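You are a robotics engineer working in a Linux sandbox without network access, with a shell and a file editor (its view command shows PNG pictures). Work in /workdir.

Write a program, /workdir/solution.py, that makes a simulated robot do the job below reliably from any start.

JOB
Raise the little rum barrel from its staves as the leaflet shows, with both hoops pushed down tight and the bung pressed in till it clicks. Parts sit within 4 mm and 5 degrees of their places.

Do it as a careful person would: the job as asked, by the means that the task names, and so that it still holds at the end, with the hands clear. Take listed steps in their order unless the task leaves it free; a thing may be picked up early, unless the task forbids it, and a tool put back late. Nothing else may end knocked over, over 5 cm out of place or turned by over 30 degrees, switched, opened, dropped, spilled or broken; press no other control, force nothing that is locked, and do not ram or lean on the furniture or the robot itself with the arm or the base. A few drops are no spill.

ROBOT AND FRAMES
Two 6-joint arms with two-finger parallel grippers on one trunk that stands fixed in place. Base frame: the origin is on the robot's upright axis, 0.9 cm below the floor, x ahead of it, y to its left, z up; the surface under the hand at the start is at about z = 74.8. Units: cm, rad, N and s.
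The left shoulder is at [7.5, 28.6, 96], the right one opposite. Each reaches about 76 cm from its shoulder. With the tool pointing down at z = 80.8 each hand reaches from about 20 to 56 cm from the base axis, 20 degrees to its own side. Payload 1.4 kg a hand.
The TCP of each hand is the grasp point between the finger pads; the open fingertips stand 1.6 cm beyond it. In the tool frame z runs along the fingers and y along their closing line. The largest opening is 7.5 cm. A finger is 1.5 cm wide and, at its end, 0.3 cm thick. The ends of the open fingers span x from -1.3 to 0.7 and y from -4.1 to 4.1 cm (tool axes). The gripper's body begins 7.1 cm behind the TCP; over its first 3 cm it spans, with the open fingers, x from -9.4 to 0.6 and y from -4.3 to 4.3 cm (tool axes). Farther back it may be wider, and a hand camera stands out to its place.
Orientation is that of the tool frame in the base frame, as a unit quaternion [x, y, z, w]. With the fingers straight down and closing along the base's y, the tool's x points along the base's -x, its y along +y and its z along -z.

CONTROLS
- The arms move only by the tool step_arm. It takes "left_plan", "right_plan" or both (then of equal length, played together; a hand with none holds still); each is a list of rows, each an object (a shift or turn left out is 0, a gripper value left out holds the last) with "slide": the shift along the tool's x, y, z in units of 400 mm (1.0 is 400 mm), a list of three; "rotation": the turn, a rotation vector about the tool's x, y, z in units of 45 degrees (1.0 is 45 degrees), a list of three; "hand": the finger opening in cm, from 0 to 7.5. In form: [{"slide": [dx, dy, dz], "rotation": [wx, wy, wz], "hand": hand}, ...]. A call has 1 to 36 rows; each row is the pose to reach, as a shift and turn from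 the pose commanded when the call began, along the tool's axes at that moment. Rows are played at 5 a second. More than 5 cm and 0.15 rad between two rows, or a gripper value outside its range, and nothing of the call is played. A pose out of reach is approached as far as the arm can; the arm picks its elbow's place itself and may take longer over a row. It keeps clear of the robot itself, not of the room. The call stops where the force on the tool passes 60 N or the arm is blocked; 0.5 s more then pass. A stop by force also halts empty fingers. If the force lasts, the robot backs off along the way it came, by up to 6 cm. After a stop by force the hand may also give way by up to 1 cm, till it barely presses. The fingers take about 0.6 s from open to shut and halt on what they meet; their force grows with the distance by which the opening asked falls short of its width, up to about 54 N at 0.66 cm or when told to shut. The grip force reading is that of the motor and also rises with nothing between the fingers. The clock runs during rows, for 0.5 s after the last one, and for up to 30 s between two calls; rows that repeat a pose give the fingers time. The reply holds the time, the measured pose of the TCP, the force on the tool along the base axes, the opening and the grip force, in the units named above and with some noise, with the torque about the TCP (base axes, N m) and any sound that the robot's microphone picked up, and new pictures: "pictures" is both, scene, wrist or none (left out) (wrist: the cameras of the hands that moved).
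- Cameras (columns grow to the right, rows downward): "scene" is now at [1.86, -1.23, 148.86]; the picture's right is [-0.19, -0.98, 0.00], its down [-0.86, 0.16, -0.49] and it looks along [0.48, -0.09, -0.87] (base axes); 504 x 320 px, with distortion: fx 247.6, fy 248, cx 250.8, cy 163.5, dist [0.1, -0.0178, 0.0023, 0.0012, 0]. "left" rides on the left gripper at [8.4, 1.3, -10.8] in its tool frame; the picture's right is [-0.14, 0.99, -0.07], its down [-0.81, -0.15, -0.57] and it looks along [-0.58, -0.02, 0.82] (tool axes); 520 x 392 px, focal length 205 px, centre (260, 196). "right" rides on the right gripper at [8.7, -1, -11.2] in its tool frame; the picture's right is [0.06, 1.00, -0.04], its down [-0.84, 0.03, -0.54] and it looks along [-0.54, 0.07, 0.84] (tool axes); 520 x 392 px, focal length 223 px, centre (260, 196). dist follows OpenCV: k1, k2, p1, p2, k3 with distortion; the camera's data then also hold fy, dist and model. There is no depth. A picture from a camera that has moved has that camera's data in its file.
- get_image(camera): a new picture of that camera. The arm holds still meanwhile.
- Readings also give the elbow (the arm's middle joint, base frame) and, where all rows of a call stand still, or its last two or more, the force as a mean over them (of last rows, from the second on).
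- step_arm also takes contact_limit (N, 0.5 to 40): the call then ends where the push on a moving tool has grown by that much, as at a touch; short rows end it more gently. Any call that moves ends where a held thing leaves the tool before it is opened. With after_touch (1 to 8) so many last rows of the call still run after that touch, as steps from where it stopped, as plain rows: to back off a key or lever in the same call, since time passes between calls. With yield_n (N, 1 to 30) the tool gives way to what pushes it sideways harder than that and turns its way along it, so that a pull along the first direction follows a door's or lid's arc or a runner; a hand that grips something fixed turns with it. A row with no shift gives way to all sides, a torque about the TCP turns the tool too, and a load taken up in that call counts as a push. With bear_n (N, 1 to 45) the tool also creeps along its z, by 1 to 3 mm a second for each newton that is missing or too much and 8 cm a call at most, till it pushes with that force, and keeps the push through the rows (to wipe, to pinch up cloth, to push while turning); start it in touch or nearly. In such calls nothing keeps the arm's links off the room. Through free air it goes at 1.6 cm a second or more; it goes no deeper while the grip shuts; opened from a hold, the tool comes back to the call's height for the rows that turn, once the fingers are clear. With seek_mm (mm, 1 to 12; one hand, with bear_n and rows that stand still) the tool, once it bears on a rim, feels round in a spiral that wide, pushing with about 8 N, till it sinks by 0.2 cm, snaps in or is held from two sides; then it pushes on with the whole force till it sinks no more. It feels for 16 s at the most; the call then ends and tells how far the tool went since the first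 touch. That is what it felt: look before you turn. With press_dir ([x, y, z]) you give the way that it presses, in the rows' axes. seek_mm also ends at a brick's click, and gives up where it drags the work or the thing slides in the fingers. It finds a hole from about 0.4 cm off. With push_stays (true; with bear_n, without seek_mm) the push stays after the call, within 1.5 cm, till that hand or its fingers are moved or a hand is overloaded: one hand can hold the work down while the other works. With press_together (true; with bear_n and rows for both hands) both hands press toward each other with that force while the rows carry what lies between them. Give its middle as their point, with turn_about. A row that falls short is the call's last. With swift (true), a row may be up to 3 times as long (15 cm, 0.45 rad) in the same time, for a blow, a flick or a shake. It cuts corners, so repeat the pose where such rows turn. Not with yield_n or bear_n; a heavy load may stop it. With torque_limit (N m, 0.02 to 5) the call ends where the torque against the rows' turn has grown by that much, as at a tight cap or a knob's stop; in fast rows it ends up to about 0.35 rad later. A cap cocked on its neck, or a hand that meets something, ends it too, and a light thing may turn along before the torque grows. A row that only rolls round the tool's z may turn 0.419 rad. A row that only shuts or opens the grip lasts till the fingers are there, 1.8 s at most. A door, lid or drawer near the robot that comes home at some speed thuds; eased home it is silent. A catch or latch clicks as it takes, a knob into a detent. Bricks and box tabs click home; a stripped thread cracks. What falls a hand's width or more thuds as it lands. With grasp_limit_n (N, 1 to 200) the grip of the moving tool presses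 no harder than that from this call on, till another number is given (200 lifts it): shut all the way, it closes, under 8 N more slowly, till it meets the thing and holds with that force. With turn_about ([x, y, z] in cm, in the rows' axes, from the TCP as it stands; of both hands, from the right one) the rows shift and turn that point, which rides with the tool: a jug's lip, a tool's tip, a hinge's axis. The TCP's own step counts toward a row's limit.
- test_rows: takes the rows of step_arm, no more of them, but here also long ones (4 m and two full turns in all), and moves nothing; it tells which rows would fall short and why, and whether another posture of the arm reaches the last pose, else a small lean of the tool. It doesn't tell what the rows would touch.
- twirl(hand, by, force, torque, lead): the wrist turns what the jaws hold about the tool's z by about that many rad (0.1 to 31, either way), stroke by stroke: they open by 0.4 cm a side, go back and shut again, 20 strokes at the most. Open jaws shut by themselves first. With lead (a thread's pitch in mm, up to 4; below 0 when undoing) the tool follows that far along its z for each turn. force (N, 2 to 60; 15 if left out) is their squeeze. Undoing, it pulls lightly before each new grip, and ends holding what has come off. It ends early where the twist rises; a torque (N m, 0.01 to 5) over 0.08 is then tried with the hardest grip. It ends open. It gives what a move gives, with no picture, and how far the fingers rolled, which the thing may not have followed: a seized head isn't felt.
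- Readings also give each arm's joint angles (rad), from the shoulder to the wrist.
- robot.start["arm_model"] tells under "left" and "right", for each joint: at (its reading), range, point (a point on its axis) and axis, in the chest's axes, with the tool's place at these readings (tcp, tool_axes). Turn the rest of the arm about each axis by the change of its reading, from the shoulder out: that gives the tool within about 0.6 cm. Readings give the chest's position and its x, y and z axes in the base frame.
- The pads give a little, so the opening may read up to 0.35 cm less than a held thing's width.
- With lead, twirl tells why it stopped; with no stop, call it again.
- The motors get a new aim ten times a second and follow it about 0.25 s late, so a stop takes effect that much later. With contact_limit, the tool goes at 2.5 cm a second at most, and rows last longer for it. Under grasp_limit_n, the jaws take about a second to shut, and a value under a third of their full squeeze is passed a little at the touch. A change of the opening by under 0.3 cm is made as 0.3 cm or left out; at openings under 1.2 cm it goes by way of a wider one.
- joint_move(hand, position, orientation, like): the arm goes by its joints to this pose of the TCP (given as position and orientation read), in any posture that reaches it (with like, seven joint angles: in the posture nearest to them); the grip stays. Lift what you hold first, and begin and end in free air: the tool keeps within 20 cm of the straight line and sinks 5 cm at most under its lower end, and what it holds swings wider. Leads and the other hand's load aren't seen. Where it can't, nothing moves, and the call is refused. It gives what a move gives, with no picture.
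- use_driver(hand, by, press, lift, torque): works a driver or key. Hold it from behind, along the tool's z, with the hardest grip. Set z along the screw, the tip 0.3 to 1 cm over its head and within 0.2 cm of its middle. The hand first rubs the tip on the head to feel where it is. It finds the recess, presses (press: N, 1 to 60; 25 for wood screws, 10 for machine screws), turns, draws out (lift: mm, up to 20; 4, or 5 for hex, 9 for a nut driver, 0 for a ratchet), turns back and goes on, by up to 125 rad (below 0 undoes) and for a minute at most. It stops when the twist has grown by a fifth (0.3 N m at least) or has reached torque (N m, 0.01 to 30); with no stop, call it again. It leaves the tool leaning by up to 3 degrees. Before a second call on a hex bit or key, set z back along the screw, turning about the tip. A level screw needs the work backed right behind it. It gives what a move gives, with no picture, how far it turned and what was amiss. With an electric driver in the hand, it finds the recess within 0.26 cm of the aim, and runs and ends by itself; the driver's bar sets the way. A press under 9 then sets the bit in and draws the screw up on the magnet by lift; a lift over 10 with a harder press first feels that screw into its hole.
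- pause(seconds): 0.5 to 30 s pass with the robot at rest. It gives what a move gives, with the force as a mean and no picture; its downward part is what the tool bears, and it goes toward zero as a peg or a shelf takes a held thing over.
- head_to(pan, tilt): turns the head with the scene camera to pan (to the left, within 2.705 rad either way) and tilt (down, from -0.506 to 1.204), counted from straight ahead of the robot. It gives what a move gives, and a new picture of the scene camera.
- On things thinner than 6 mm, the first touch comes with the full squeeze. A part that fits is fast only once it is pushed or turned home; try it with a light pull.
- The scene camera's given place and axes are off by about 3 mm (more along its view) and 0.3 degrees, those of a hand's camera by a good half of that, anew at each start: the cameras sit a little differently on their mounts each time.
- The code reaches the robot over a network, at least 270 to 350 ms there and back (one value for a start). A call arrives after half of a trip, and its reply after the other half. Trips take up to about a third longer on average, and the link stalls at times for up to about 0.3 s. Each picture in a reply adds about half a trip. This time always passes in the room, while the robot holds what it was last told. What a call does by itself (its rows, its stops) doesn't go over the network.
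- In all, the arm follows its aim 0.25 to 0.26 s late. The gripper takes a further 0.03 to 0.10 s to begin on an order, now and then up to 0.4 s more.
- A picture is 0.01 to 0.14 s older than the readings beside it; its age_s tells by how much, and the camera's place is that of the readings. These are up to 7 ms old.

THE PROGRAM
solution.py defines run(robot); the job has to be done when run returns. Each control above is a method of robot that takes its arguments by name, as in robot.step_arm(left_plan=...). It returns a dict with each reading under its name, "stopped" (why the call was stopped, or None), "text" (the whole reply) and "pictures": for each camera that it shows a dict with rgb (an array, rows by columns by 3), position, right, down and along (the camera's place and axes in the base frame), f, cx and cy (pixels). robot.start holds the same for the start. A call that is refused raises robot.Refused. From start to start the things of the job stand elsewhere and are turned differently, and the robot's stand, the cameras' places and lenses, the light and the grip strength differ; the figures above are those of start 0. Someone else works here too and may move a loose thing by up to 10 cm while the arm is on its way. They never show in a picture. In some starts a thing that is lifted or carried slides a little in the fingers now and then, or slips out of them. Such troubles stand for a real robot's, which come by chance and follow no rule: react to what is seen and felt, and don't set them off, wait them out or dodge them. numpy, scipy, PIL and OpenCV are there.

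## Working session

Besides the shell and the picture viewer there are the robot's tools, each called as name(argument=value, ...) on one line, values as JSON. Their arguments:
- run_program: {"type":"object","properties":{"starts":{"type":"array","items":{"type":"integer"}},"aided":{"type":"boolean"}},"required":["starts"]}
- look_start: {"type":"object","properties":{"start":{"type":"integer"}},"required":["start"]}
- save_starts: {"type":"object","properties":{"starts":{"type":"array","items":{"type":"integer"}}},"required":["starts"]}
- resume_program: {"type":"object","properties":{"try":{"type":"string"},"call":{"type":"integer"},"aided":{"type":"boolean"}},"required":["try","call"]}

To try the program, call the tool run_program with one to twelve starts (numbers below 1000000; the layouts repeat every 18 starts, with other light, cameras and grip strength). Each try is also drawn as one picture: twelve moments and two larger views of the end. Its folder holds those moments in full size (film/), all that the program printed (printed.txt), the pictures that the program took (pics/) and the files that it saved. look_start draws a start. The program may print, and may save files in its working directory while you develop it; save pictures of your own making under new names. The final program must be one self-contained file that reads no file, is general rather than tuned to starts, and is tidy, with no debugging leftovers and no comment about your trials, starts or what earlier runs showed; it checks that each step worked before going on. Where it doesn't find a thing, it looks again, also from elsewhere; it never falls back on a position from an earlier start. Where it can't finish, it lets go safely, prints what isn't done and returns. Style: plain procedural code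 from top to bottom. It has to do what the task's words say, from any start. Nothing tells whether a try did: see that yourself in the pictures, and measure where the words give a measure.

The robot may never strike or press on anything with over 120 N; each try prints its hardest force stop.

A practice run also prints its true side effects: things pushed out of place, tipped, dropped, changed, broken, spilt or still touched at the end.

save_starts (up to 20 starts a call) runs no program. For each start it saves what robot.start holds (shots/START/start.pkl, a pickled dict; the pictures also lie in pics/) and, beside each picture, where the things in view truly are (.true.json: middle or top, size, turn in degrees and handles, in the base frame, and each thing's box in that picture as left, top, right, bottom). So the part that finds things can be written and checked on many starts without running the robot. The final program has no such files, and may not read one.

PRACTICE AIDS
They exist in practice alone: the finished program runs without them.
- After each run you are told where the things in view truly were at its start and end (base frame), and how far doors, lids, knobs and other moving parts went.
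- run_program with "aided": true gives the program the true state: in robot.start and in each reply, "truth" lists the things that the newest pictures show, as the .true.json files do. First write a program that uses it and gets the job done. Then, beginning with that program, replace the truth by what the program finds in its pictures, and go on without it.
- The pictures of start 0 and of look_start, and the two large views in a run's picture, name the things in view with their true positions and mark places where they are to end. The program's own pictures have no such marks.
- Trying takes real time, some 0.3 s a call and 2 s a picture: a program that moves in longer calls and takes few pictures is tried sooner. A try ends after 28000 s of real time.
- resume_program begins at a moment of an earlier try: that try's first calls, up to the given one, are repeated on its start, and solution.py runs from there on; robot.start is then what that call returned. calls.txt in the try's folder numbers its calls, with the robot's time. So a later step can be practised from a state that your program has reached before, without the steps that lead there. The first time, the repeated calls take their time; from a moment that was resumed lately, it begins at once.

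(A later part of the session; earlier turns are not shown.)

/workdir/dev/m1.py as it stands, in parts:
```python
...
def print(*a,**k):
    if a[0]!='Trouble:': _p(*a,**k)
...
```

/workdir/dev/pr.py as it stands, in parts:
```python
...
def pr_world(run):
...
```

View /workdir/pics/m190.png

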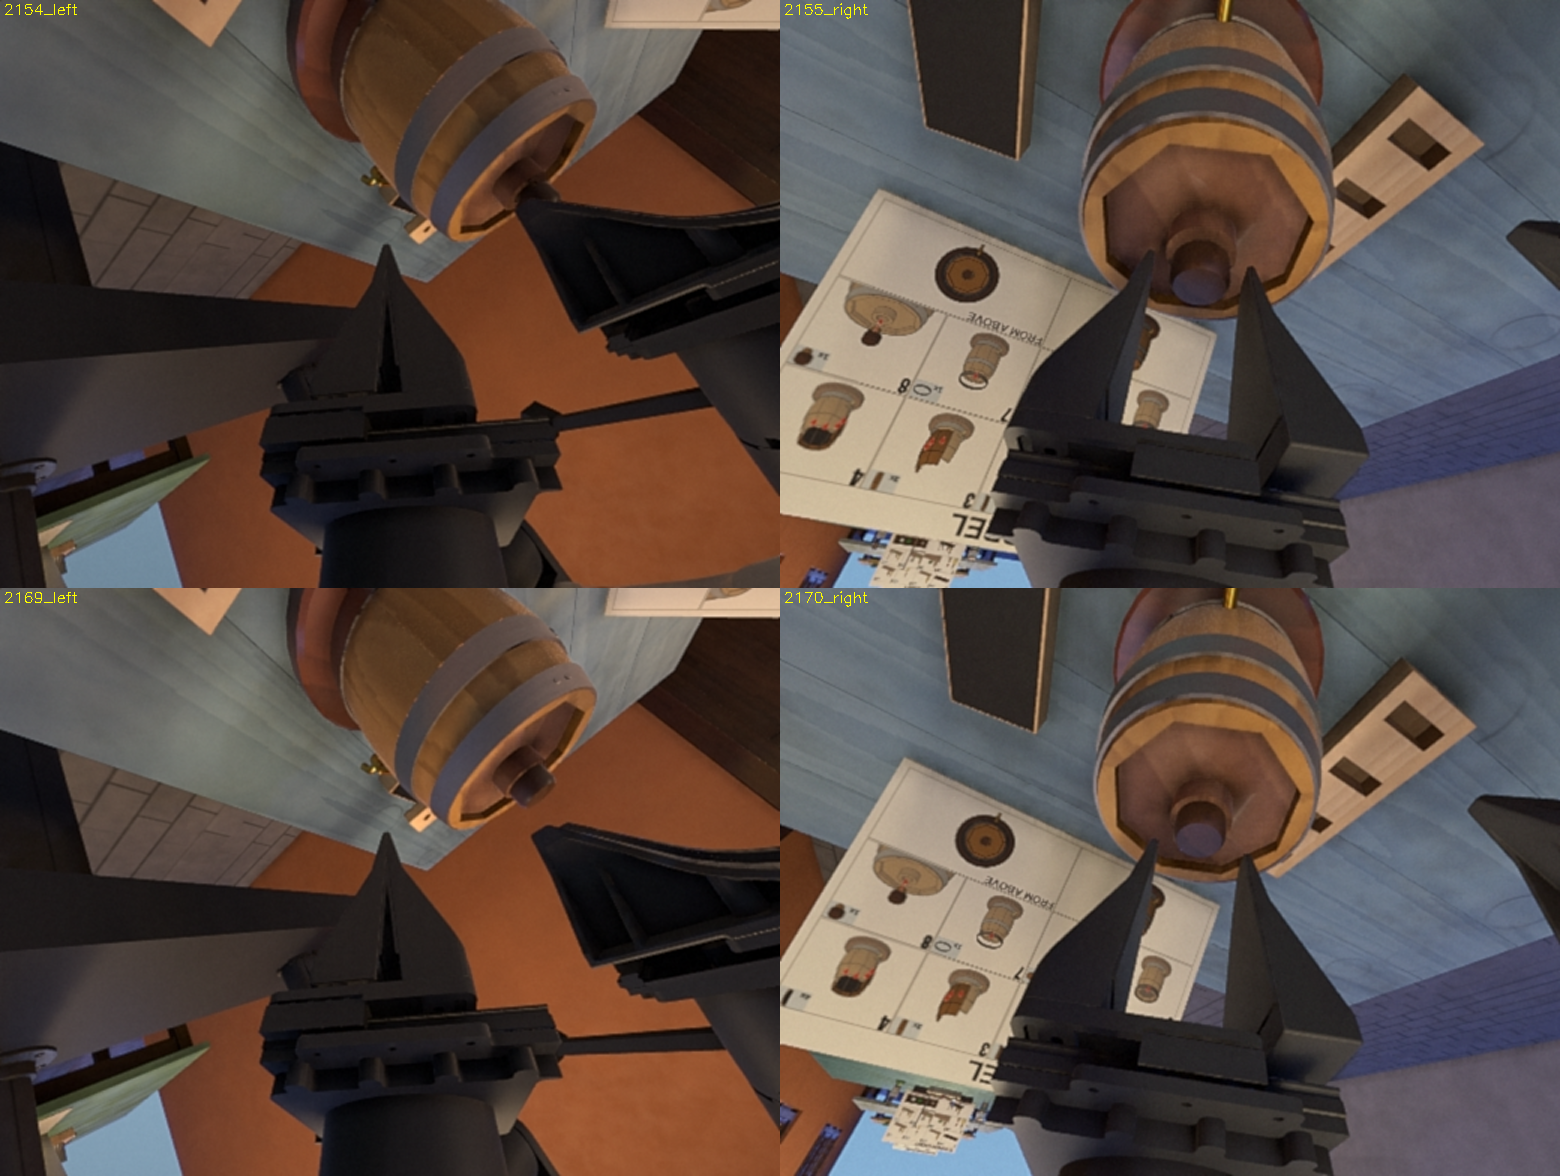

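```bash
cd /workdir; cat src/8_taking.py
```

```text
# ---------------------------------------------------------------- taking things and passing them on

STAND_OFF = 5.0
HEAD_DIP = 0.15       # the tilt at which the head goes in between the staves
PASSED_ON = STAVES + tuple(HOOPS)
PARTS = PASSED_ON + ("head", "bung")
SQUARE = np.array(rectangle(-1, 1, -1, 1, 0))
LEADING_POINTS = {kind: SQUARE * [0.5, 1.8, 0] + [-1.1, 0, -STAVE_END] if kind in STAVES
                  else 0.6 * SHAPES[kind]["radius"] * SQUARE
                  for kind in SHAPES}


def grip_family(spots, frames, slants, depths, widths, costs=0.0):
    """Grips that meet a thing at these spots, close along the frames' y and come along their z, slanted about y."""
    spot, flip, slant, depth = grid(np.arange(len(spots)), [0, np.pi], slants, depths)
    fingers = spin(EZ, flip) @ spin(EY, -slant) @ shift(0.3 * depth, 0, depth - FINGERTIP)
    T = (shift(*np.transpose(spots)) @ frames)[spot] @ fingers
    return {"T": T, "held": T, "slide": 0 * depth, "span": np.max(widths) + 0 * depth,
            "width": np.broadcast_to(widths, len(spots))[spot],
            "cost": np.broadcast_to(costs, len(spots))[spot] + 0.8 * (slant - 0.2) ** 2 + 0.4 / depth ** 2}


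def scoop_family(rims, slants, tilts, width, span):
    """Grips that slide one finger under a raised rim, which tilts up as they shut. The rims' y points down, their z inward."""
    rim, flip, slant, tilt, drop = grid(np.arange(len(rims)), [0, np.pi], slants, tilts, [0.45, 0.6, 0.8, 1.0])
    fingers = spin(EZ, flip) @ spin(EY, -slant) @ shift(0, 0, -FINGERTIP)
    return {"T": rims[rim] @ shift(0, drop, -0.3) @ spin(EX, -tilt) @ shift(0, -span / 2 - 0.4) @ fingers,
            "held": rims[rim] @ shift(0, -width / 2, np.minimum(drop / np.sin(tilt), 2.0)) @ fingers,
            "slide": np.minimum(0.6 + drop / np.tan(tilt), 2.3), "width": width + 0 * drop, "span": span + 0 * drop,
            "cost": 1 + 2 * (slant - 0.1) ** 2 + 2 * (np.sin(tilt) / drop) ** 2 + 0.3 / drop ** 2 + 2.5 * (tilt > 0.6)}


def stave_grips(size):
    """By the edges, or by the faces from a side or from an end."""
    def radii(z):
        return [np.interp(z, STAVE_SECTIONS[:, 0], column) for column in STAVE_SECTIONS.T[1:]]

    z, roll, way = grid([-5.0, -4.0, -3.0, -1.5, 0, 1.5, 4.0, 5.0], [-0.2, 0, 0.2], [1, -1])
    outside = radii(z)[1]
    families = [grip_family(size * np.c_[outside * np.cos(EIGHTH / 2) - STAVE_RADIUS, 0 * z, z],
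                            spin(EZ, roll) @ spin(EY, way * np.pi / 2), [-0.6, -0.3, 0, 0.25, 0.5, 0.75, 1.0],
                            [0.42, 0.55, 0.7, 0.9, 1.4],
                            2 * size * outside * np.sin(EIGHTH / 2), 0.01 * (z + 2) ** 2 + 2.5 * abs(roll))]
    z, roll, way = grid([-5.2, -3.5, -1.8, 0, 1.4, 3.7], [-0.2, 0, 0.2], [1, -1])
    inside, outside = radii(z)
    families.append(grip_family(size * np.c_[(inside + outside) / 2 - STAVE_RADIUS, 0 * z, z],
                                spin(EY, -0.04 * z) @ spin(EZ, roll) @ spin(EX, way * np.pi / 2) @ spin(EZ, np.pi / 2),
                                [-0.4, -0.1, 0.2, 0.5, 0.8], [0.8, 1.4], size * (outside - inside),
                                0.01 * (z + 2) ** 2 + 3 * abs(roll)))
    for z, lean, way, depth in ((-6.3, 0.17, 0, 1.1), (6.27, -0.21, np.pi, 1.0)):
        inside, outside = radii(z)
        families.append(grip_family(size * np.array([[(inside + outside) / 2 - STAVE_RADIUS, 0, z]]),
                                    spin(EY, lean) @ spin(EX, way) @ spin(EZ, np.pi / 2), np.arange(-0.2, 0.9, 0.12), [depth],
                                    size * (outside - inside)))
        rim = shift(-0.5 * size, 0, np.sign(z) * size * STAVE_END) @ spin(EY, lean) @ spin(EX, way) @ spin(EZ, -np.pi / 2)
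        families.append(scoop_family(rim[None], [-0.1, 0.25, 0.6], [0.2, 0.35, 0.5], size * 1.4, 6.6))
    z, way = grid([-6.5, -5.5, -4.5, -3, 4, 5, 6], [1, -1])
    rims = shift(*size * np.array([radii(z)[1] * np.cos(EIGHTH / 2) - STAVE_RADIUS, way * radii(z)[1] * np.sin(EIGHTH / 2), z]))
    families.append(scoop_family(rims @ spin(EX, way * np.pi / 2) @ spin(EZ, -np.pi / 2), [-0.1, 0.1, 0.3], [0.4, 0.55, 0.7],
                                 size * 1.3, 5.2))
    z, way = grid([-2, 0, 2], [1, -1])
    rims = shift(*size * np.array([radii(z)[0] - STAVE_RADIUS, 2.35 * way, z]))
    families.append(scoop_family(rims @ spin(EX, way * np.pi / 2) @ spin(EZ, np.pi / 2), [-0.1, 0.1, 0.3], [0.35, 0.5],
                                 size * 1.3, 5.2))
    return joined(families)


def round_grips(size, kind):
    """The head by its collar, the bung by its cap, a hoop or the foot's band by its wall."""
    if kind in ("head", "bung"):
        width, rolls = (3.12, [0.2]) if kind == "head" else (2.52, [0.35, 0.62, 0.72])
        slants = [-0.55, -0.28, 0, 0.28, 0.55] + [-1.1, -0.82, 0.42, 0.7, 0.9, 1.1] * (kind == "bung")
        bearing, roll = grid(np.arange(24) * np.pi / 24, np.r_[0, rolls, np.negative(rolls)])
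        height = 1.7 + 0 * roll if kind == "head" else 2.2 - 0.3 * abs(roll)
        from_top = grip_family(size * np.outer(height, EZ), spin(EZ, bearing) @ spin(EX, np.pi + roll), slants,
                               [0.65], size * (width * np.cos(roll) + 1.2 * np.sin(abs(roll))), 5 * abs(roll))
        past_plug = grip_family(np.tile(1.75 * size * EZ, (24, 1)), spin(EZ, bearing[roll == 0]),
                                [-0.62, 0.66, 0.75], [0.65], size * width)
        return joined([from_top] + [past_plug] * (kind == "bung"))
    around = spin(EZ, np.arange(24) * np.pi / 12)
    lower, upper, height = HOOPS.get(kind, (5.28, 6.29, BAND_HEIGHT))
    return grip_family(size * apply(around, [[0, upper - 0.08, height]])[:, 0],
                       around @ spin(EX, np.pi + np.arctan2(lower - upper, height)), [-0.55, -0.28, 0, 0.28, 0.5, 0.75],
                       [0.55 * min(height, 3) * size], 0.3)


def grips_for(w, kind):
    """Poses of the tool on a thing, with its width there and what speaks against each. The firm ones serve in mid-air."""
    kind = kind.replace("tap", "oak")
    if kind not in w["grips"]:
        grips = w["grips"][kind] = stave_grips(w["size"]) if kind in STAVES else round_grips(w["size"], kind)
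        grips["firm"] = (grips["cost"] < grips["cost"].min() + 0.15) | by_upper_end(grips) & (grips["slide"] == 0)
    return w["grips"][kind]


def by_upper_end(grips):
    return (grips["held"][:, 2, 3] > 5.3) & (grips["held"][:, 2, 2] < -0.5) & (grips["width"] < 3)


def reach_costs(w, hand, least, poses, *more):
    """How awkward these tool poses are for this arm, each together with the further ones, and its postures in them."""
    q, room = postures(w, hand, poses)
    for other in more:
        near, other_room = postures(w, hand, other)
        room = np.where(abs(near - q).max(-1) < 0.7, np.minimum(room, other_room), 0)
    return np.where(room > least, 0.08 / np.maximum(room, 0.03), np.inf), q


def with_air(scene, q, costs, least, count=400):
    """Adds to the lowest of these costs for a lack of air around the postures; the others are given up."""
    best = np.argsort(costs)[:count]
    best, result = best[np.isfinite(costs[best])], np.full(len(costs), np.inf)
    if len(best):
        air = clearance(scene, q[best])
        result[best] = np.where(air > least, costs[best] + 0.1 / (air - least + 0.15).clip(0.1), np.inf)
    return result


def taking_costs(w, hand, thing, grips, onward=0.0, without=(), gaps=(1.8, 0.8)):
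    """For each grip: how awkward it is to take the thing so from where it lies and go on, and the opening for it."""
    poses, lowest = thing["T"] @ grips["T"], hull(w, thing)[:, 2].min()
    scene = scene_for(w, hand, None, without, alone=True) | {"floor": lowest if abs(lowest - w["table"]) < 0.7 else w["table"]}
    costs, q = reach_costs(w, hand, 0.02, poses, poses @ shift(0, 0, -STAND_OFF), shift(-1, 0, 3) @ poses,
                           poses @ shift(0, 0, grips["slide"]))
    apart = np.where(grips["slide"], grips["span"], grips["width"])[:, None, None]
    tips = apply(poses, FINGERTIP * EZ + SQUARE * [0.45, 0.5, 0] + SQUARE * EY * apart / 2)
    costs += grips["cost"] + onward + np.where(tips[..., 2].min(1) > scene["floor"], 0, np.inf)
    pushed_off = inside_table(w, thing["T"][:3, 3] + 10 * unit(poses[:, :3, 2] * [1, 1, 0])) < 3
    costs += np.where(pushed_off & (grips["slide"] > 0), np.inf, 0)
    costs += sum(6 / (1 + (norm(apply(poses, 3 * SQUARE) - apply(T, 3 * SQUARE)).max(1) / 2.5) ** 2) for T in w["missed"])
    best, openings = np.full(len(costs), np.inf), np.zeros(len(costs))
    for span in np.unique(grips["span"]):
        for gap, extra in zip(gaps, (np.where(grips["slide"], np.inf, 0), 0.7)):
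            scene["opening"] = min(span + gap, 7.5)
            tried = with_air(scene, q, np.where(grips["span"] == span, costs + extra, np.inf), 0.08, 500)
            for back in (1.5, STAND_OFF):
                tried = with_air(scene, joints_for(hand, poses @ shift(0, 0, -back)), tried, 0.15, 100)
            openings, best = np.where(tried < best, scene["opening"], openings), np.minimum(tried, best)
    return best, openings


def upright(thing, places):
    return thing["kind"] in STAVES and places[..., 2, 2].min() > 0.9


def hovering(thing, places):
    """Where a thing is held before it is set down at these places."""
    if upright(thing, places):
        return places @ shift(1.5, 0, 4.5)
    return shift(0, 0, 3.5) @ places @ spin(EY, HEAD_DIP * (thing["kind"] == "head"))


def placing_costs(w, hand, thing, grips, places, least_room, least_air):
    """For each grip and each of these poses of the thing: how awkward it is to set it down there from above."""
    costs = np.full((len(grips["held"]), len(places)), np.inf)
    worst = grips["cost"].min() + (1.2 if thing["kind"] in PASSED_ON else 9)
    usable = by_upper_end(grips) if upright(thing, places) else grips["cost"] < worst
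    for family in (usable & (grips["width"] > 4), usable & (grips["width"] <= 4)):
        if family.any():
            poses, above = ((T @ grips["held"][family, None]).reshape(-1, 4, 4) for T in (places, hovering(thing, places)))
            reach, q = reach_costs(w, hand, least_room, poses, above, poses @ shift(0, 0, -3.5))
            scene = scene_for(w, hand, grips["width"][family].max() + 0.6, [thing], alone=True) | {"load": np.zeros((0, 3))}
            reach = reach.reshape(-1, len(places)) + grips["cost"][family, None]
            reach[reach.argsort().argsort() > 400 / family.sum() + 2] = np.inf
            costs[family] = with_air(scene, q, reach.ravel(), least_air, 15000).reshape(reach.shape)
    return costs


def steer(w, hand, thing, place, eyes, within, tries=4, slack=0.6):
    """Brings the tool, or what it holds, to a pose in the thing's frame, as seen by these hands.
    Trims the aim for the arm's sag."""
    arm = w["arms"][hand]
    for _ in range(tries):
        aim = thing["T"] @ place @ (inverse(arm["grip"]) if arm["held"] else pose())
        glide(w, hand, shift(*arm["trim"]) @ aim)
        short = (aim - tool(w, hand))[:3, 3]
        arm["trim"] = np.clip(arm["trim"] + 0.6 * max(norm(short) - 0.15, 0) * unit(short), -0.3, [0.3, 0.3, 0.8])
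        check_hold(w, hand)
        look(w, *eyes)
        now = arm["held"]["T"] if arm["held"] else tool(w, hand)
        marks = w["size"] * LEADING_POINTS[arm["held"]["kind"]] if arm["held"] else FINGERTIP * np.array([EZ])
        miss = norm(apply(now, marks) - apply(thing["T"] @ place, marks)).max()
        say("  steer", hand, "miss", miss, apply(inverse(thing["T"] @ place) @ now, marks).mean(0) - marks.mean(0), np.degrees(difference(inverse(thing["T"] @ place) @ now, pose())[:3]), arm["trim"])  # DEV
        if miss < within:
            break
    if miss > within + slack:
        raise RuntimeError("the %s hand stayed %.1f cm off its aim" % (hand, miss))


def give_up_on(w, thing, trouble):
    """Ends the step, and drops the belief about where this thing lies, unless it is part of the standing barrel."""
    if not holder(w, thing) and (thing["seat"] is None or sum(part["seat"] is not None for part in w["things"]) < 4):
        lose(thing)
    raise RuntimeError(trouble)


def confirm(w, thing, least=0.45):
    """Makes sure that the last look bore out the belief about a thing."""
    if thing["shown"] > 25 and thing["support"] < least:
        give_up_on(w, thing, "the %s is not where it was thought to be" % thing["kind"])


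def close_on(w, hand, thing, grips, number):
    """Shuts the fingers on a thing, at first with less than their full force, and checks its width between them.
    A stave's slanting edges are felt for most lightly, since a hard squeeze beside them would flip it."""
    arm, width = w["arms"][hand], grips["width"][number]
    before, least = arm["opening"], max(width - 0.55, 0.08)
    for squeeze in (LIGHT_SQUEEZE if width > 4 else HALF_SQUEEZE, FULL_SQUEEZE):
        if arm["opening"] > least and not attempt(w, set_fingers, hand, 0, squeeze):
            set_fingers(w, hand, 0, squeeze)
    if not least < arm["opening"] < width + 0.4:
        set_fingers(w, hand, before)
        glide(w, hand, tool(w, hand) @ shift(0, 0, -STAND_OFF))
        give_up_on(w, thing, "the %s hand missed its grip on the %s" % (hand, thing["kind"]))
    giver = holder(w, thing)
    if giver:
        w["arms"][giver]["held"] = None
    arm.update(held=thing, width=width, meant=inverse(grips["held"][number]))
    if grips["slide"][number]:
        put(w, thing, tool(w, hand) @ inverse(grips["held"][number]), [0.15] * 3 + [0.6] * 3)
    else:
        off_centre = (inverse(tool(w, hand)) @ thing["T"] @ grips["T"][number])[1, 3]
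        put(w, thing, shift(*-off_centre * tool(w, hand)[:3, 1]) @ thing["T"], [0.06] * 3 + [0.3] * 3)


def approach(w, hand, thing, grip, opening):
    """Brings the tool to a pose on a thing at rest. Where its own camera shows little of the thing, the other hand watches.
    The pose counts as missed until it has led to a hold."""
    eyes = [hand]
    w["missed"].append(thing["T"] @ grip)
    park(w, OTHER[hand])
    travel(w, hand, joints_for(hand, thing["T"] @ grip @ shift(0, 0, -STAND_OFF)), opening)
    forget(w, thing["terms"], [0.03] * 3 + [0.2] * 3, 1.0)
    look(w, hand, reaches=(12, 7, 4, 2))
    if thing["shown"] < 45:
        eyes = HANDS
        watch(w, OTHER[hand], thing["T"][:3, 3], np.array([joints(w, hand), joints_for(hand, thing["T"] @ grip)]))
        relocate(w, thing, [thing["T"]], *eyes)
    confirm(w, thing)
    steer(w, hand, thing, grip @ shift(0, 0, -2), eyes, 0.3, 2)
    confirm(w, thing)
    steer(w, hand, thing, grip, eyes, 0.15, 2)
    park(w, OTHER[hand])


def take(w, hand, thing, grips, number, opening):
    """Takes a thing from where it lies, and lifts it clear."""
    thing["tries"] += 1
    approach(w, hand, thing, grips["T"][number], opening)
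    if grips["slide"][number]:
        start = thing["T"] @ grips["T"][number]
        glide(w, hand, shift(*grips["slide"][number] * unit(start[:3, 2] * [1, 1, 0])) @ start, step=0.4)
< truncated lines 255-365 >
...giving += 0.1 * (18 - norm(poses[:, :2, 3] - site_of(w))).clip(0)
    poses, giving = poses[np.isfinite(giving)], giving[np.isfinite(giving)]
    tools = poses @ grips["T"][chosen, None]
    total = reach_costs(w, taker, 0.1, tools, tools @ back)[0] + giving + costs[chosen, None]
    scenes = scene_for(w, giver, alone=True), scene_for(w, taker, 7.5, alone=True)
    total[total.argsort().argsort() > 80] = np.inf
    for k, n in zip(*np.unravel_index(np.argsort(total, None)[:np.isfinite(total).sum()], total.shape)):
        giver_q = joints_for(giver, poses[n] @ own @ shift(0, 0, np.linspace(0, -STAND_OFF, 3)))
        taker_q = joints_for(taker, tools[k, n] @ shift(0, 0, np.linspace(0, -STAND_OFF, 3)))
        (a, radii), (b, _) = arm_balls(giver, giver_q, arm["width"] + 2), arm_balls(taker, taker_q, grips["width"][chosen[k]] + 2)
        gaps = norm(a[:, None, :, None] - b[None, :, None]) - radii - radii[:, None]
        if (gaps.min() > 1.0 and min(gaps[..., -10:].min(), gaps[..., -10:, :].min()) > 3
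                and min(clearance(scene, q).min() for scene, q in zip(scenes, (giver_q, taker_q))) > 2.5):
            return giver_q[0], chosen[k]
    return None


def pass_on(w, giver, posture, grips, number):
    """Passes what one hand holds to the other."""
    taker, thing, grip = OTHER[giver], w["arms"][giver]["held"], grips["T"][number]
    park(w, taker)
    travel(w, giver, posture)
    for _ in range(2):
        ready = thing["T"] @ grip @ shift(0, 0, -STAND_OFF)
        travel(w, taker, joints_for(taker, ready), min(grips["width"][number] + 2.2, 7.5))
        inspect(w, thing, *HANDS)
        confirm(w, thing, 0.58)
        if norm(apply(inverse(ready) @ thing["T"] @ grip, -STAND_OFF * EZ)) < 1.2:
            break
    steer(w, taker, thing, grip @ shift(0, 0, -3), HANDS, 0.4, 2)
    steer(w, taker, thing, grip, HANDS, 0.15, 3)
    close_on(w, taker, thing, grips, number)
    set_fingers(w, giver, w["arms"][giver]["width"] + 2)
    glide(w, giver, tool(w, giver) @ shift(0, 0, -STAND_OFF))
    check_hold(w, taker)
    inspect(w, thing, *HANDS)
    confirm(w, thing)


def present_grip(w, hand):
    arm = w["arms"][hand]
    return {"held": inverse(arm["grip"])[None], "width": np.array([arm["width"]]), "cost": np.zeros(1)}


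def burden(w, thing):
    """The loose parts that lie on this thing."""
    own = skin(w, thing)
    plan, found = cKDTree(own[:, :2]), []
    for other in loose(w, *PARTS):
        points = skin(w, other)
        gap, below = plan.query(points[:, :2], distance_upper_bound=0.25)
        rise = points[gap < 1, 2] - own[below[gap < 1], 2]
        if other is not thing and len(rise) > 10 and rise.mean() > 0.5:
            found.append(other)
    return found


def pick_up(w, things, grips, onward):
    """Takes the handiest of these like things, those near the foot first. Tells whether any could be taken."""
    options = []
    for thing in things:
        for hand in HANDS if not burden(w, thing) and thing["tries"] < 2 else ():
            costs, openings = taking_costs(w, hand, thing, grips, onward[hand])
            costs += 0.2 * min(norm(thing["T"][:2, 3] - site_of(w) - [5, 0]), 25)
            options.append((costs.min(), hand, thing, grips, costs.argmin(), openings[costs.argmin()]))
    cost, *choice = min(options, key=lambda option: option[0], default=[np.inf])
    if np.isfinite(cost):
        say("take", choice[1]["kind"], choice[1]["T"][:3, 3], choice[0], "costs", np.array([o[0] for o in options]).round(1), "grip", grips["T"][choice[3]][:3, 3], grips["T"][choice[3]][:3, 2], choice[4])  # DEV
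        take(w, *choice)
    return np.isfinite(cost)


def fetch(w, things, places, depth=3):
    """Gets the handiest of these like things into a hand that can set it at one of the places. Gives hand and place.
    Where none can be taken, works toward that, through at most depth things that are in each other's way."""
    lay_aside(w, things)
    kind = things[0]["kind"]
    grips = grips_for(w, kind)
    onward = onward_costs(w, things[0], grips, places)
    if not any(holder(w, thing) for thing in things) and not pick_up(w, things, grips, onward):
        for thing in things:
            thing["tries"] = min(thing["tries"], 1)
        badly_turned = [thing for thing in things if not thing["tries"] and at_hand(w, thing)]
        if badly_turned and places[0, 2, 3] > w["table"] + 9:
            set_down(w, badly_turned[0], free_places(w, badly_turned[0], site_of(w)))
        elif depth:
            any(free_up(w, thing, site_of(w), depth - 1) for thing in things)
        raise RuntimeError("no hand could take the %s as it lay" % kind)
    thing = next(thing for thing in things if holder(w, thing))
    for _ in range(6):
        if thing["kind"] != kind:
            raise RuntimeError("the stave in hand is no %s" % kind)
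        hand = holder(w, thing)
        snap(w, "held")  # DEV
        costs = placing_costs(w, hand, thing, present_grip(w, hand), places, 0.05, -0.35)[0]
        if np.isfinite(costs.min()):
            return hand, costs.argmin()
        meetings = (plan_meeting(w, hand, grips, onward[OTHER[hand]], variety) for variety in [0.5] * 6 + [1, 1, 3, 6, 6])
        meeting = kind in PASSED_ON and next(filter(None, meetings), None)
        if not meeting:
            break
        say("pass", hand, meeting[0], grips["T"][meeting[1]][:3, 3], grips["T"][meeting[1]][:3, 2])  # DEV
        pass_on(w, hand, meeting[0], grips, meeting[1])
    if kind == "bung" and places[0, 2, 2] > 0.9:
        lay_bung_over(w, hand, onward)
        raise RuntimeError("the bung had to be laid on its side first")
    raise RuntimeError("no hand can bring the %s to its place" % kind)


def let_go(w, hand, gap=0.6):
    """Opens the fingers by this gap and backs off. A finger that is caught is rocked free."""
    arm = w["arms"][hand]
    if arm["push"].any():
        ease_off(w, hand)
    thing, arm["held"] = arm["held"], None
    set_fingers(w, hand, max(arm["width"], arm["opening"]) + gap)
    put(w, thing, thing["T"], [0.04] * 3 + [0.3] * 3)
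    start = tool(w, hand)
    glide(w, hand, start @ shift(0, 0, -3.5))
    for swing in (0.12, 0.25):
        if norm((tool(w, hand) - start)[:3, 3]) < 2.5:
            say("CAUGHT", swing)  # DEV
            rocking = shift(0, 0, FINGERTIP - np.linspace(0, 1.5, 8)) @ spin(EY, swing * np.tile([1, -1], 4))
            glide(w, hand, *start @ rocking @ shift(0, 0, -FINGERTIP), start @ shift(0, 0, -3.5))


# ---------------------------------------------------------------- making room on the table

def plan_of(w, things):
    """The things' outlines as seen from above."""
    return cKDTree(np.concatenate([hull(w, thing)[::2, :2] for thing in things] + [np.zeros((1, 2))]))


def free_places(w, thing, site, turn=None, count=50):
    """Poses in which a thing can lie, or touch if turned so, on the bare table, clear of the others and of the barrel's site."""
    x, y, yaw, side = w["dice"].uniform([24, -48, 0, 0], [56, 48, 2 * np.pi, 1], (3000, 4)).T
    places = shift(x, y) @ spin(EZ, yaw)
    if turn is not None:
        places = places @ pose(turn)
    elif thing["kind"] in STAVES:
        places = places @ spin(EY, np.where((side > 0.5) | (thing["kind"] == "tap stave"), -np.pi / 2, np.pi / 2))
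    points = apply(places, carrying(w, {}, thing, pose())["load"])
    places[:, 2, 3] += w["table"] - (w["size"] * SHAPES[thing["kind"]]["quads"] @ places[:, 2, :3].T).min((0, 1))
    air = np.minimum(plan_of(w, known(w, thing)).query(points[..., :2], distance_upper_bound=9)[0], inside_table(w, points) - 2)
    air = np.minimum(air, norm(points[..., :2] - site) - 11).min(1)
    return places[np.argsort(0.02 * norm(places[:, :2, 3] - [35, 0]) - air.clip(max=3.5))[:min((air > 0.8).sum(), count)]]


def set_down(w, thing, places, depth=3):
    """Takes a thing to one of these poses on the table."""
    if not len(places):
        raise RuntimeError("no room on the table for the %s" % thing["kind"])
    hand, number = fetch(w, [thing], places, depth)
    say("set down", thing["kind"], places[number][:3, 3])  # DEV
    park(w, OTHER[hand])
    travel(w, hand, joints_for(hand, hovering(thing, places[number]) @ inverse(w["arms"][hand]["grip"])))
    look(w, hand)
    for height in (1.2, -0.1):
        steer(w, hand, {"T": shift(0, 0, height)}, places[number], [hand], 0.4, 2, 1.5)
    let_go(w, hand, 1.2)
    look(w, hand, reaches=(12, 7, 4, 2))
    park(w, hand)
    confirm(w, thing)


def lay_bung_over(w, hand, onward):
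    """Lays the held bung on its side, at a place from where it can be taken anew and brought on."""
    thing, grips, grip = the(w, "bung"), grips_for(w, "bung"), w["arms"][hand]["grip"]
    lying = free_places(w, thing, site_of(w), spin(EY, np.pi / 2)[:3, :3], 600)
    places = lying @ shift(0, 0, 2.5) @ spin(EY, 0.25) @ shift(0, 0, -2.5) @ spin(EZ, -np.arctan2(grip[2, 1], grip[2, 0]))
    costs = placing_costs(w, hand, thing, present_grip(w, hand), places, 0.08, -0.2)[0]
    later = w | {"arms": {side: arm | {"held": None} for side, arm in w["arms"].items()}}
    chosen = np.argsort(costs)[:40]
    anew = [min(30, *(taking_costs(later, side, thing | {"T": T}, grips, onward[side], [thing])[0].min() for side in HANDS))
            for T in lying[chosen]]
    say("lay over", np.sort(costs[chosen] + anew)[:5])  # DEV
    set_down(w, thing, places[chosen[np.argsort(costs[chosen] + anew)[:1]]])


def ease_of_taking(w, thing, without=()):
    return min(taking_costs(w, hand, thing, grips_for(w, thing["kind"]), 0, without)[0].min() for hand in HANDS)


def at_hand(w, thing):
    return not burden(w, thing) and np.isfinite(ease_of_taking(w, thing))


def shoves(w, thing):
    """Ways to push or drag a thing along the table: a frame at its outline or top with x along the way,
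    the stroke, and the thing's pose then."""
    is_stave, axis = thing["kind"] in STAVES, thing["T"][:3, 2]
    for number in range(0, 8, 1 + is_stave):
        frame = shift(*thing["T"][:2, 3], w["table"]) @ spin(EZ, np.arctan2(axis[1], axis[0]) + number * EIGHTH)
        points = apply(inverse(frame), hull(w, thing))
        for aside, stroke in [(0, 4), (0, 8)] + [(-5.5, 4.5), (5.5, 4.5)] * (is_stave and number % 4 == 2):
            across = points[abs(points[:, 1] - aside) < 1.2, 0]
            move = spin(EZ, -np.arctan(stroke / aside)) if aside else shift(stroke)
            if len(across):
                yield (frame @ shift(across.max() - 0.5 if thing["kind"] in HOOPS else across.min(), aside), stroke,
                       frame @ move @ inverse(frame) @ thing["T"])
        for stroke in (4, 8) if is_stave and abs(thing["T"][2, 0]) > 0.9 else ():
            top = points[norm(points[:, :2]) < 1.5, 2].max()
            yield frame @ shift(1, 0, top), stroke, shift(*stroke * frame[:3, 0]) @ thing["T"]


def plan_shove(w, thing):
    """The push with shut fingers that makes a thing easiest to take: the hand, its first and last pose,
    and the thing's pose then."""
    back, yaw, pitch = grid([0.7, 1.2, 1.8], [-0.5, 0, 0.5], [-0.5, 0, 0.3, 0.55, 0.75, 0.9])
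    hooks = grip_family(np.outer(-back, EX), spin(EZ, yaw) @ spin(EY, pitch) @ END_FOR_END @ spin(EZ, np.pi / 2),
                        [-0.3, 0, 0.3, 0.6], [1.0], 0.0, abs(yaw) + 2 * pitch ** 2)
    tips = apply(hooks["T"], FINGERTIP * EZ + SQUARE * [0.6, 0.25, 0])
    back = np.repeat(back, len(tips) // len(back))
    hooks["T"][:, :3, 3] += np.c_[-back, 0 * back, 0.3 + np.ptp(tips[..., 2], axis=1) / 2] - tips.mean(1)
    lying = [other for other in loose(w, *PARTS) if other is not thing and not upright(other, other["T"])]
    firm, light = (cKDTree(np.concatenate([hull(w, other) for other in group] + [np.zeros((1, 3))]))
                   for group in (known(w, thing, *lying), lying))
    best, points = (np.inf,), w["size"] * SHAPES[thing["kind"]]["edge"][::3]
    for frame, stroke, result in shoves(w, thing):
        swept = apply(np.r_[[thing["T"]], tool_line(thing["T"], result, 1.5)[1:]], points)
        touching = np.isfinite([tree.query(swept, distance_upper_bound=0.4)[0] for tree in (firm, light)]).sum(-1)
        cost = (touching[:, 1:] > touching[:, :1]).mean(1) @ [12, 4]
        if inside_table(w, result[:3, 3]) < min(6, inside_table(w, thing["T"][:3, 3]) + 2) or cost > 8:
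            continue
        far = min(norm(result[:2, 3] - arm_root(hand)[:2]) for hand in HANDS)
        cost += min(ease_of_taking(w, thing | {"T": result}, [thing]), 8) + 0.2 * abs(far - 40)
        cost += (frame[2, 3] > w["table"] + 0.5) + w["dice"].uniform(0, 1)
        tools = hooks | {"T": inverse(thing["T"]) @ frame @ hooks["T"]}
        ends = frame @ shift(stroke + 0.5) @ hooks["T"]
        for hand in HANDS if cost < best[0] else ():
            reach, q = reach_costs(w, hand, 0.02, ends, shift(0, 0, 3) @ ends)
            onward = cost + with_air(scene_for(w, hand, 0, [thing], alone=True), q, reach, 0.1)
            costs = taking_costs(w, hand, thing, tools, onward, gaps=[0])[0]
            if costs.min() < best[0]:
                best = (costs.min(), hand, tools["T"][costs.argmin()], inverse(thing["T"]) @ ends[costs.argmin()], result)
    return best[1:]


def shove(w, thing):
    """Pushes a thing to where it can be taken. Tells whether there was a way to."""
    plan = plan_shove(w, thing)
    if plan:
        hand, first, last, result = plan
        say("shove", thing["kind"], thing["T"][:3, 3], "to", result[:3, 3], hand, apply(thing["T"] @ first, FINGERTIP * EZ))  # DEV
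        approach(w, hand, thing, first, 0)
        on_top = apply(tool(w, hand), FINGERTIP * EZ)[2] > w["table"] + 1.0
        for T in (first, last):
            glide(w, hand, shift(0, 0, -0.7 * on_top) @ thing["T"] @ T, step=0.4, push=-(4 if on_top else 1.5) * EZ)
        thing["T"] = result
        lift(w, hand, 5)
        park(w, hand)
        lose(thing)
        look_around(w)
    return bool(plan)


def neighbours(w, thing):
    """The loose parts close to a thing, the nearest first."""
    plan = plan_of(w, [thing])
    gaps = [(plan.query(hull(w, other)[::3, :2])[0].min() - 0.3 * (hull(w, other)[:, 2].max() - w["table"]), other)
            for other in loose(w, *PARTS) if other is not thing]
    return [other for gap, other in sorted(gaps, key=lambda pair: pair[0]) if gap < 3]


def free_up(w, thing, site, depth=2):
    """Does one thing toward getting at a part: lays aside what is in its way, or pushes it. Tells whether it could."""
    above, near = burden(w, thing), neighbours(w, thing)
    crowded = above or np.isfinite(ease_of_taking(w, thing, near))
    if not crowded and shove(w, thing):
        return True
    for other in above or near:
        if at_hand(w, other):
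            set_down(w, other, free_places(w, other, site), depth)
            return True
    return bool(crowded and shove(w, thing)) or depth > 0 and any(free_up(w, other, site, depth - 1) for other in near)
```

```bash
cd /workdir; cat dev/ld.py; cat dev/tr.py; cat > /tmp/a188.py <<'E'
exec(open('/workdir/dev/pr.py').read())
import sys
w,V=pr_world(sys.argv[1])
print(w['table'],w['size'])
for t in w['things']:
    print(t['kind'], None if t['T'] is None else (t['T'][:3,3].round(1), t['T'][:3,2].round(2), round(t['support'],2)))
E
./build.sh >/dev/null 2>&1; cp final067.py solution.py; (time python /tmp/a188.py 67_188 > /tmp/o188.txt 2>&1 &  python /tmp/a188.py 67_183 > /tmp/o183.txt 2>&1; wait); tail -22 /tmp/o188.txt; tail -22 /tmp/o183.txt; cat build.sh
```

```text
import glob,pickle,sys,time,types
for _f in sorted(glob.glob('/workdir/src/*.py'))+['/workdir/dev/hooks.py']: exec(compile(open(_f).read(),_f,'exec'))
np.set_printoptions(precision=2,suppress=True,linewidth=170)
def load(D):
    st,log=pickle.load(open(f'/workdir/runs/{D}/log.pkl','rb'))
    w=new_world(types.SimpleNamespace(start=st)); views=[]; th={}
    for l in log:
        note_readings(w,l['r'])
        if l['r'].get('pictures'):
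            views.append(new_view(w,l['h'],l['r']['pictures'][l['h']]))
            for t in l['r']['truth']: th[t['name'],tuple(t['centre'])]=t
    return w,views,list(th.values())
SS=[0,1,2,5,8,9,11,12,13,14,16,17]
def overlay(w,view,things,sc=3,crop=None,reach=2):
    im=cv2.resize(view['rgb'][...,::-1],None,fx=sc,fy=sc,interpolation=cv2.INTER_CUBIC); F=faces_in_view(w,view,things)
    for t in things:
        m=edge_matches(w,view,F,t,reach)
        if m:
            ok=(m['quality']*(abs(m['offset'])<1)).max(1)>.15
            for p,o in zip(m['spots'],ok): cv2.circle(im,tuple(np.round(((p+.5)*sc-.5)*4).astype(int)),4,(0,255,0) if o else (255,0,255),-1,cv2.LINE_8,2)
    if crop is not None:
        c=pixels(view,apply(inverse(view['T']),crop[0]))*sc; im=cv2.getRectSubPix(im,crop[1],tuple(np.round(c)+.5))
    return im
def sheet(ims,cols,name='/workdir/pics/m.png'):
    h=max(i.shape[0] for i in ims);w_=max(i.shape[1] for i in ims)
    M=np.zeros((h*((len(ims)+cols-1)//cols),w_*cols,3),np.uint8)
    for k,i in enumerate(ims): M[h*(k//cols):h*(k//cols)+i.shape[0],w_*(k%cols):w_*(k%cols)+i.shape[1]]=i
    cv2.imwrite(name,M)
KIND={'barrel foot':'foot','barrel head':'head','barrel bung':'bung'}
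def from_truth(w,t):
    k=KIND.get(t['name'],t['name']); c=np.array(t['centre']); y=np.radians(t['yaw']); s=w['size']
    if k=='leaflet': return []
    if k.endswith('stave'):
        return [dict(kind=k,T=shift(*c)@spin(EZ,y+np.pi/2+f)@spin(EY,np.pi/2)@spin(EZ,r)@shift(0.6*s-(1.75*s if k[0]=='t' else 0))) for f in (0,np.pi) for r in ([0] if k[0]=='o' else [np.pi])]
    if k in ('foot','head','bung','wide hoop','small hoop'): c[2]=t['foot_top_z'][0]
    return [dict(kind=k,T=shift(*c)@spin(EZ,y))]
def topview(w,sc=3.2,name=''):
    im=np.full((int(66*sc),int(120*sc),3),40,np.uint8); P=lambda p:np.round(np.stack([(60-p[...,1])*sc,(78-p[...,0])*sc],-1)*4).astype(np.int32)
    yy,xx=np.mgrid[:im.shape[0],:im.shape[1]]; im[inside_table(w,np.stack([78-yy/sc,60-xx/sc],-1))>0]=(150,120,90)
    col=[(0,0,0),(60,130,200),(20,30,60),(60,60,60),(30,60,110),(150,210,230),(30,30,30),(240,240,240),(0,255,255)]
    Q=[(q[:,2].mean(),q,p) for t in known(w) for q,p in zip(apply(t['T'],w['size']*SHAPES[t['kind']]['quads']),SHAPES[t['kind']]['paint'])]
    for _,q,p in sorted(Q,key=lambda a:a[0]): cv2.fillConvexPoly(im,P(q),col[p],cv2.LINE_AA,2)
    cv2.rectangle(im,P(np.array([30,12])),P(np.array([45,-12])),(0,255,0),1,8,2); cv2.putText(im,name,(3,16),0,.6,(0,255,255)); return im
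"""tr.py run from to [hand]: read fingertip place and tool z at each picture"""
import sys,glob,json,pickle,numpy as np
from scipy.spatial.transform import Rotation as R
run=sys.argv[1]; st=pickle.load(open('/workdir/shots/%s/start.pkl'%run.split('_')[1],'rb'))
def cam(p):
    T=np.eye(4); T[:3,:3]=np.array([p['right'],p['down'],p['along']]).T; T[:3,3]=p['position']; return T
M={}
for h in('left','right'):
    T=np.eye(4); T[:3,:3]=R.from_quat(st[h+'_orientation']).as_matrix(); T[:3,3]=st[h+'_position']; M[h]=np.linalg.inv(cam(st['pictures'][h]))@T
num=lambda f:int(f.split('/')[-1].split('_')[0]); out=[]
zmax=float(sys.argv[5]) if len(sys.argv)>5 else 999
for f in sorted(glob.glob('/workdir/runs/0%s_start%s/pics/*t.json'%tuple(run.split('_'))),key=num):
    h=f[:-5].split('_')[-1]
    if not int(sys.argv[2])<=num(f)<=int(sys.argv[3]) or len(sys.argv)>4 and h[0] not in sys.argv[4]: continue
    T=cam(json.load(open(f)))@M[h]; p=T[:3,3]+1.6*T[:3,2]
    if p[2]<zmax: out.append('%d%s %.1f,%.1f,%.1f(%.1f,%.1f,%.1f)'%(num(f),h[0],*p,*T[:3,2]))
print(' | '.join(out))
74.79801555540547 0.9634263296860474
foot (array([48.2, 11.5, 74.9]), array([-0., -0.,  1.]), np.float64(0.9))
leaflet (array([73.4, 13.5, 75.1]), array([ 0.01, -0.01,  1.14]), np.float64(0.0))
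stave block (array([54.7, -7.4, 78.3]), array([ 0.22, -0.98, -0.01]), np.float64(0.89))
stave block (array([47.1, 25.7, 76.4]), array([-0.,  0.,  1.]), np.float64(0.87))
head (array([33.6,  3.1, 74.9]), array([ 0., -0.,  1.]), np.float64(0.94))
oak stave (array([31.9, 17.2, 75.3]), array([ 0.42, -0.91, -0.02]), np.float64(0.96))
oak stave (array([69.4, 15.2, 75.3]), array([-0.06,  1.  ,  0.06]), np.float64(0.9))
oak stave (array([35.4, -8.7, 75.3]), array([ 0.77,  0.64, -0.02]), np.float64(0.92))
oak stave (array([34.1, 38.1, 75.3]), array([-0.99, -0.16, -0.02]), np.float64(0.89))
tap stave (array([59.9, 29.3, 77.1]), array([-0.1,  1. ,  0. ]), np.float64(0.85))
oak stave (array([36.1, 31.9, 75.3]), array([ 1.  , -0.  , -0.02]), np.float64(0.87))
oak stave (array([67. ,  2.7, 75.2]), array([0.96, 0.28, 0.06]), np.float64(0.81))
oak stave (array([ 55.3, -16. ,  75.3]), array([ 0.98,  0.21, -0.03]), np.float64(0.85))
bung block (array([ 47.1, -24.2,  75.9]), array([-0.01,  0.  ,  1.  ]), np.float64(0.95))
wide hoop (array([45.5, 48.9, 74.7]), array([-0.01, -0.01,  1.  ]), np.float64(0.79))
small hoop (array([ 71.5, -25.6,  74.6]), array([ 0., -0.,  1.]), np.float64(0.81))
bung (array([70.1, -6. , 74.7]), array([-0.01,  0.  ,  1.  ]), np.float64(0.94))
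74.54943749036354 0.9977182866066036
foot (array([45.2,  3.3, 74.7]), array([0., 0., 1.]), np.float64(0.87))
leaflet (array([64.8,  5.9, 74.9]), array([-0.01, -0.  ,  1.1 ]), np.float64(0.0))
stave block (array([ 43.2, -12.6,  76.2]), array([-0.  ,  0.01,  1.  ]), np.float64(0.94))
stave block (array([42.4, 22.5, 76.1]), array([-0.,  0.,  1.]), np.float64(0.83))
head (array([25.2, 11.4, 74.6]), array([-0.,  0.,  1.]), np.float64(0.96))
oak stave (array([59.7, -7.7, 75. ]), array([ 0.3 ,  0.95, -0.02]), np.float64(0.94))
oak stave (array([57.5, 33.5, 75.1]), array([-0.83, -0.56, -0.02]), np.float64(0.93))
oak stave (array([24.1, -1.7, 76.3]), array([-0.44,  0.9 ,  0.01]), np.float64(0.91))
oak stave (array([59.5, 18.7, 75. ]), array([ 0.5 , -0.87, -0.02]), np.float64(0.88))
tap stave (array([32.8, 22.3, 83.1]), array([-0.03, -0.  ,  1.  ]), np.float64(0.89))
oak stave (array([57. ,  5.9, 75. ]), array([0.13, 0.99, 0.06]), np.float64(0.91))
oak stave (array([ 25.1, -13.2,  75.1]), array([-0.52,  0.86, -0.01]), np.float64(0.83))
oak stave (array([22.1, 21.7, 75. ]), array([1.  , 0.05, 0.05]), np.float64(0.84))
bung block (array([ 33.4, -29.4,  75.6]), array([0., 0., 1.]), np.float64(0.95))
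wide hoop (array([ 50. , -34.3,  74.5]), array([-0.01,  0.  ,  1.  ]), np.float64(0.84))
small hoop (array([36.2, 41.6, 74.4]), array([-0., -0.,  1.]), np.float64(0.65))
bung (array([ 46.7, -20.3,  74.6]), array([-0.01, -0.01,  1.  ]), np.float64(0.94))
#!/bin/sh
# build.sh [final] [extra dev file]
cd /workdir
if [ "$1" = final ]; then cat src/*.py | grep -v '# DEV' > solution.py
else cat src/*.py dev/hooks.py $1 > solution.py; fi
python3 -m py_compile solution.py
real	0m22.651s
user	0m21.682s
sys	0m0.669s
```

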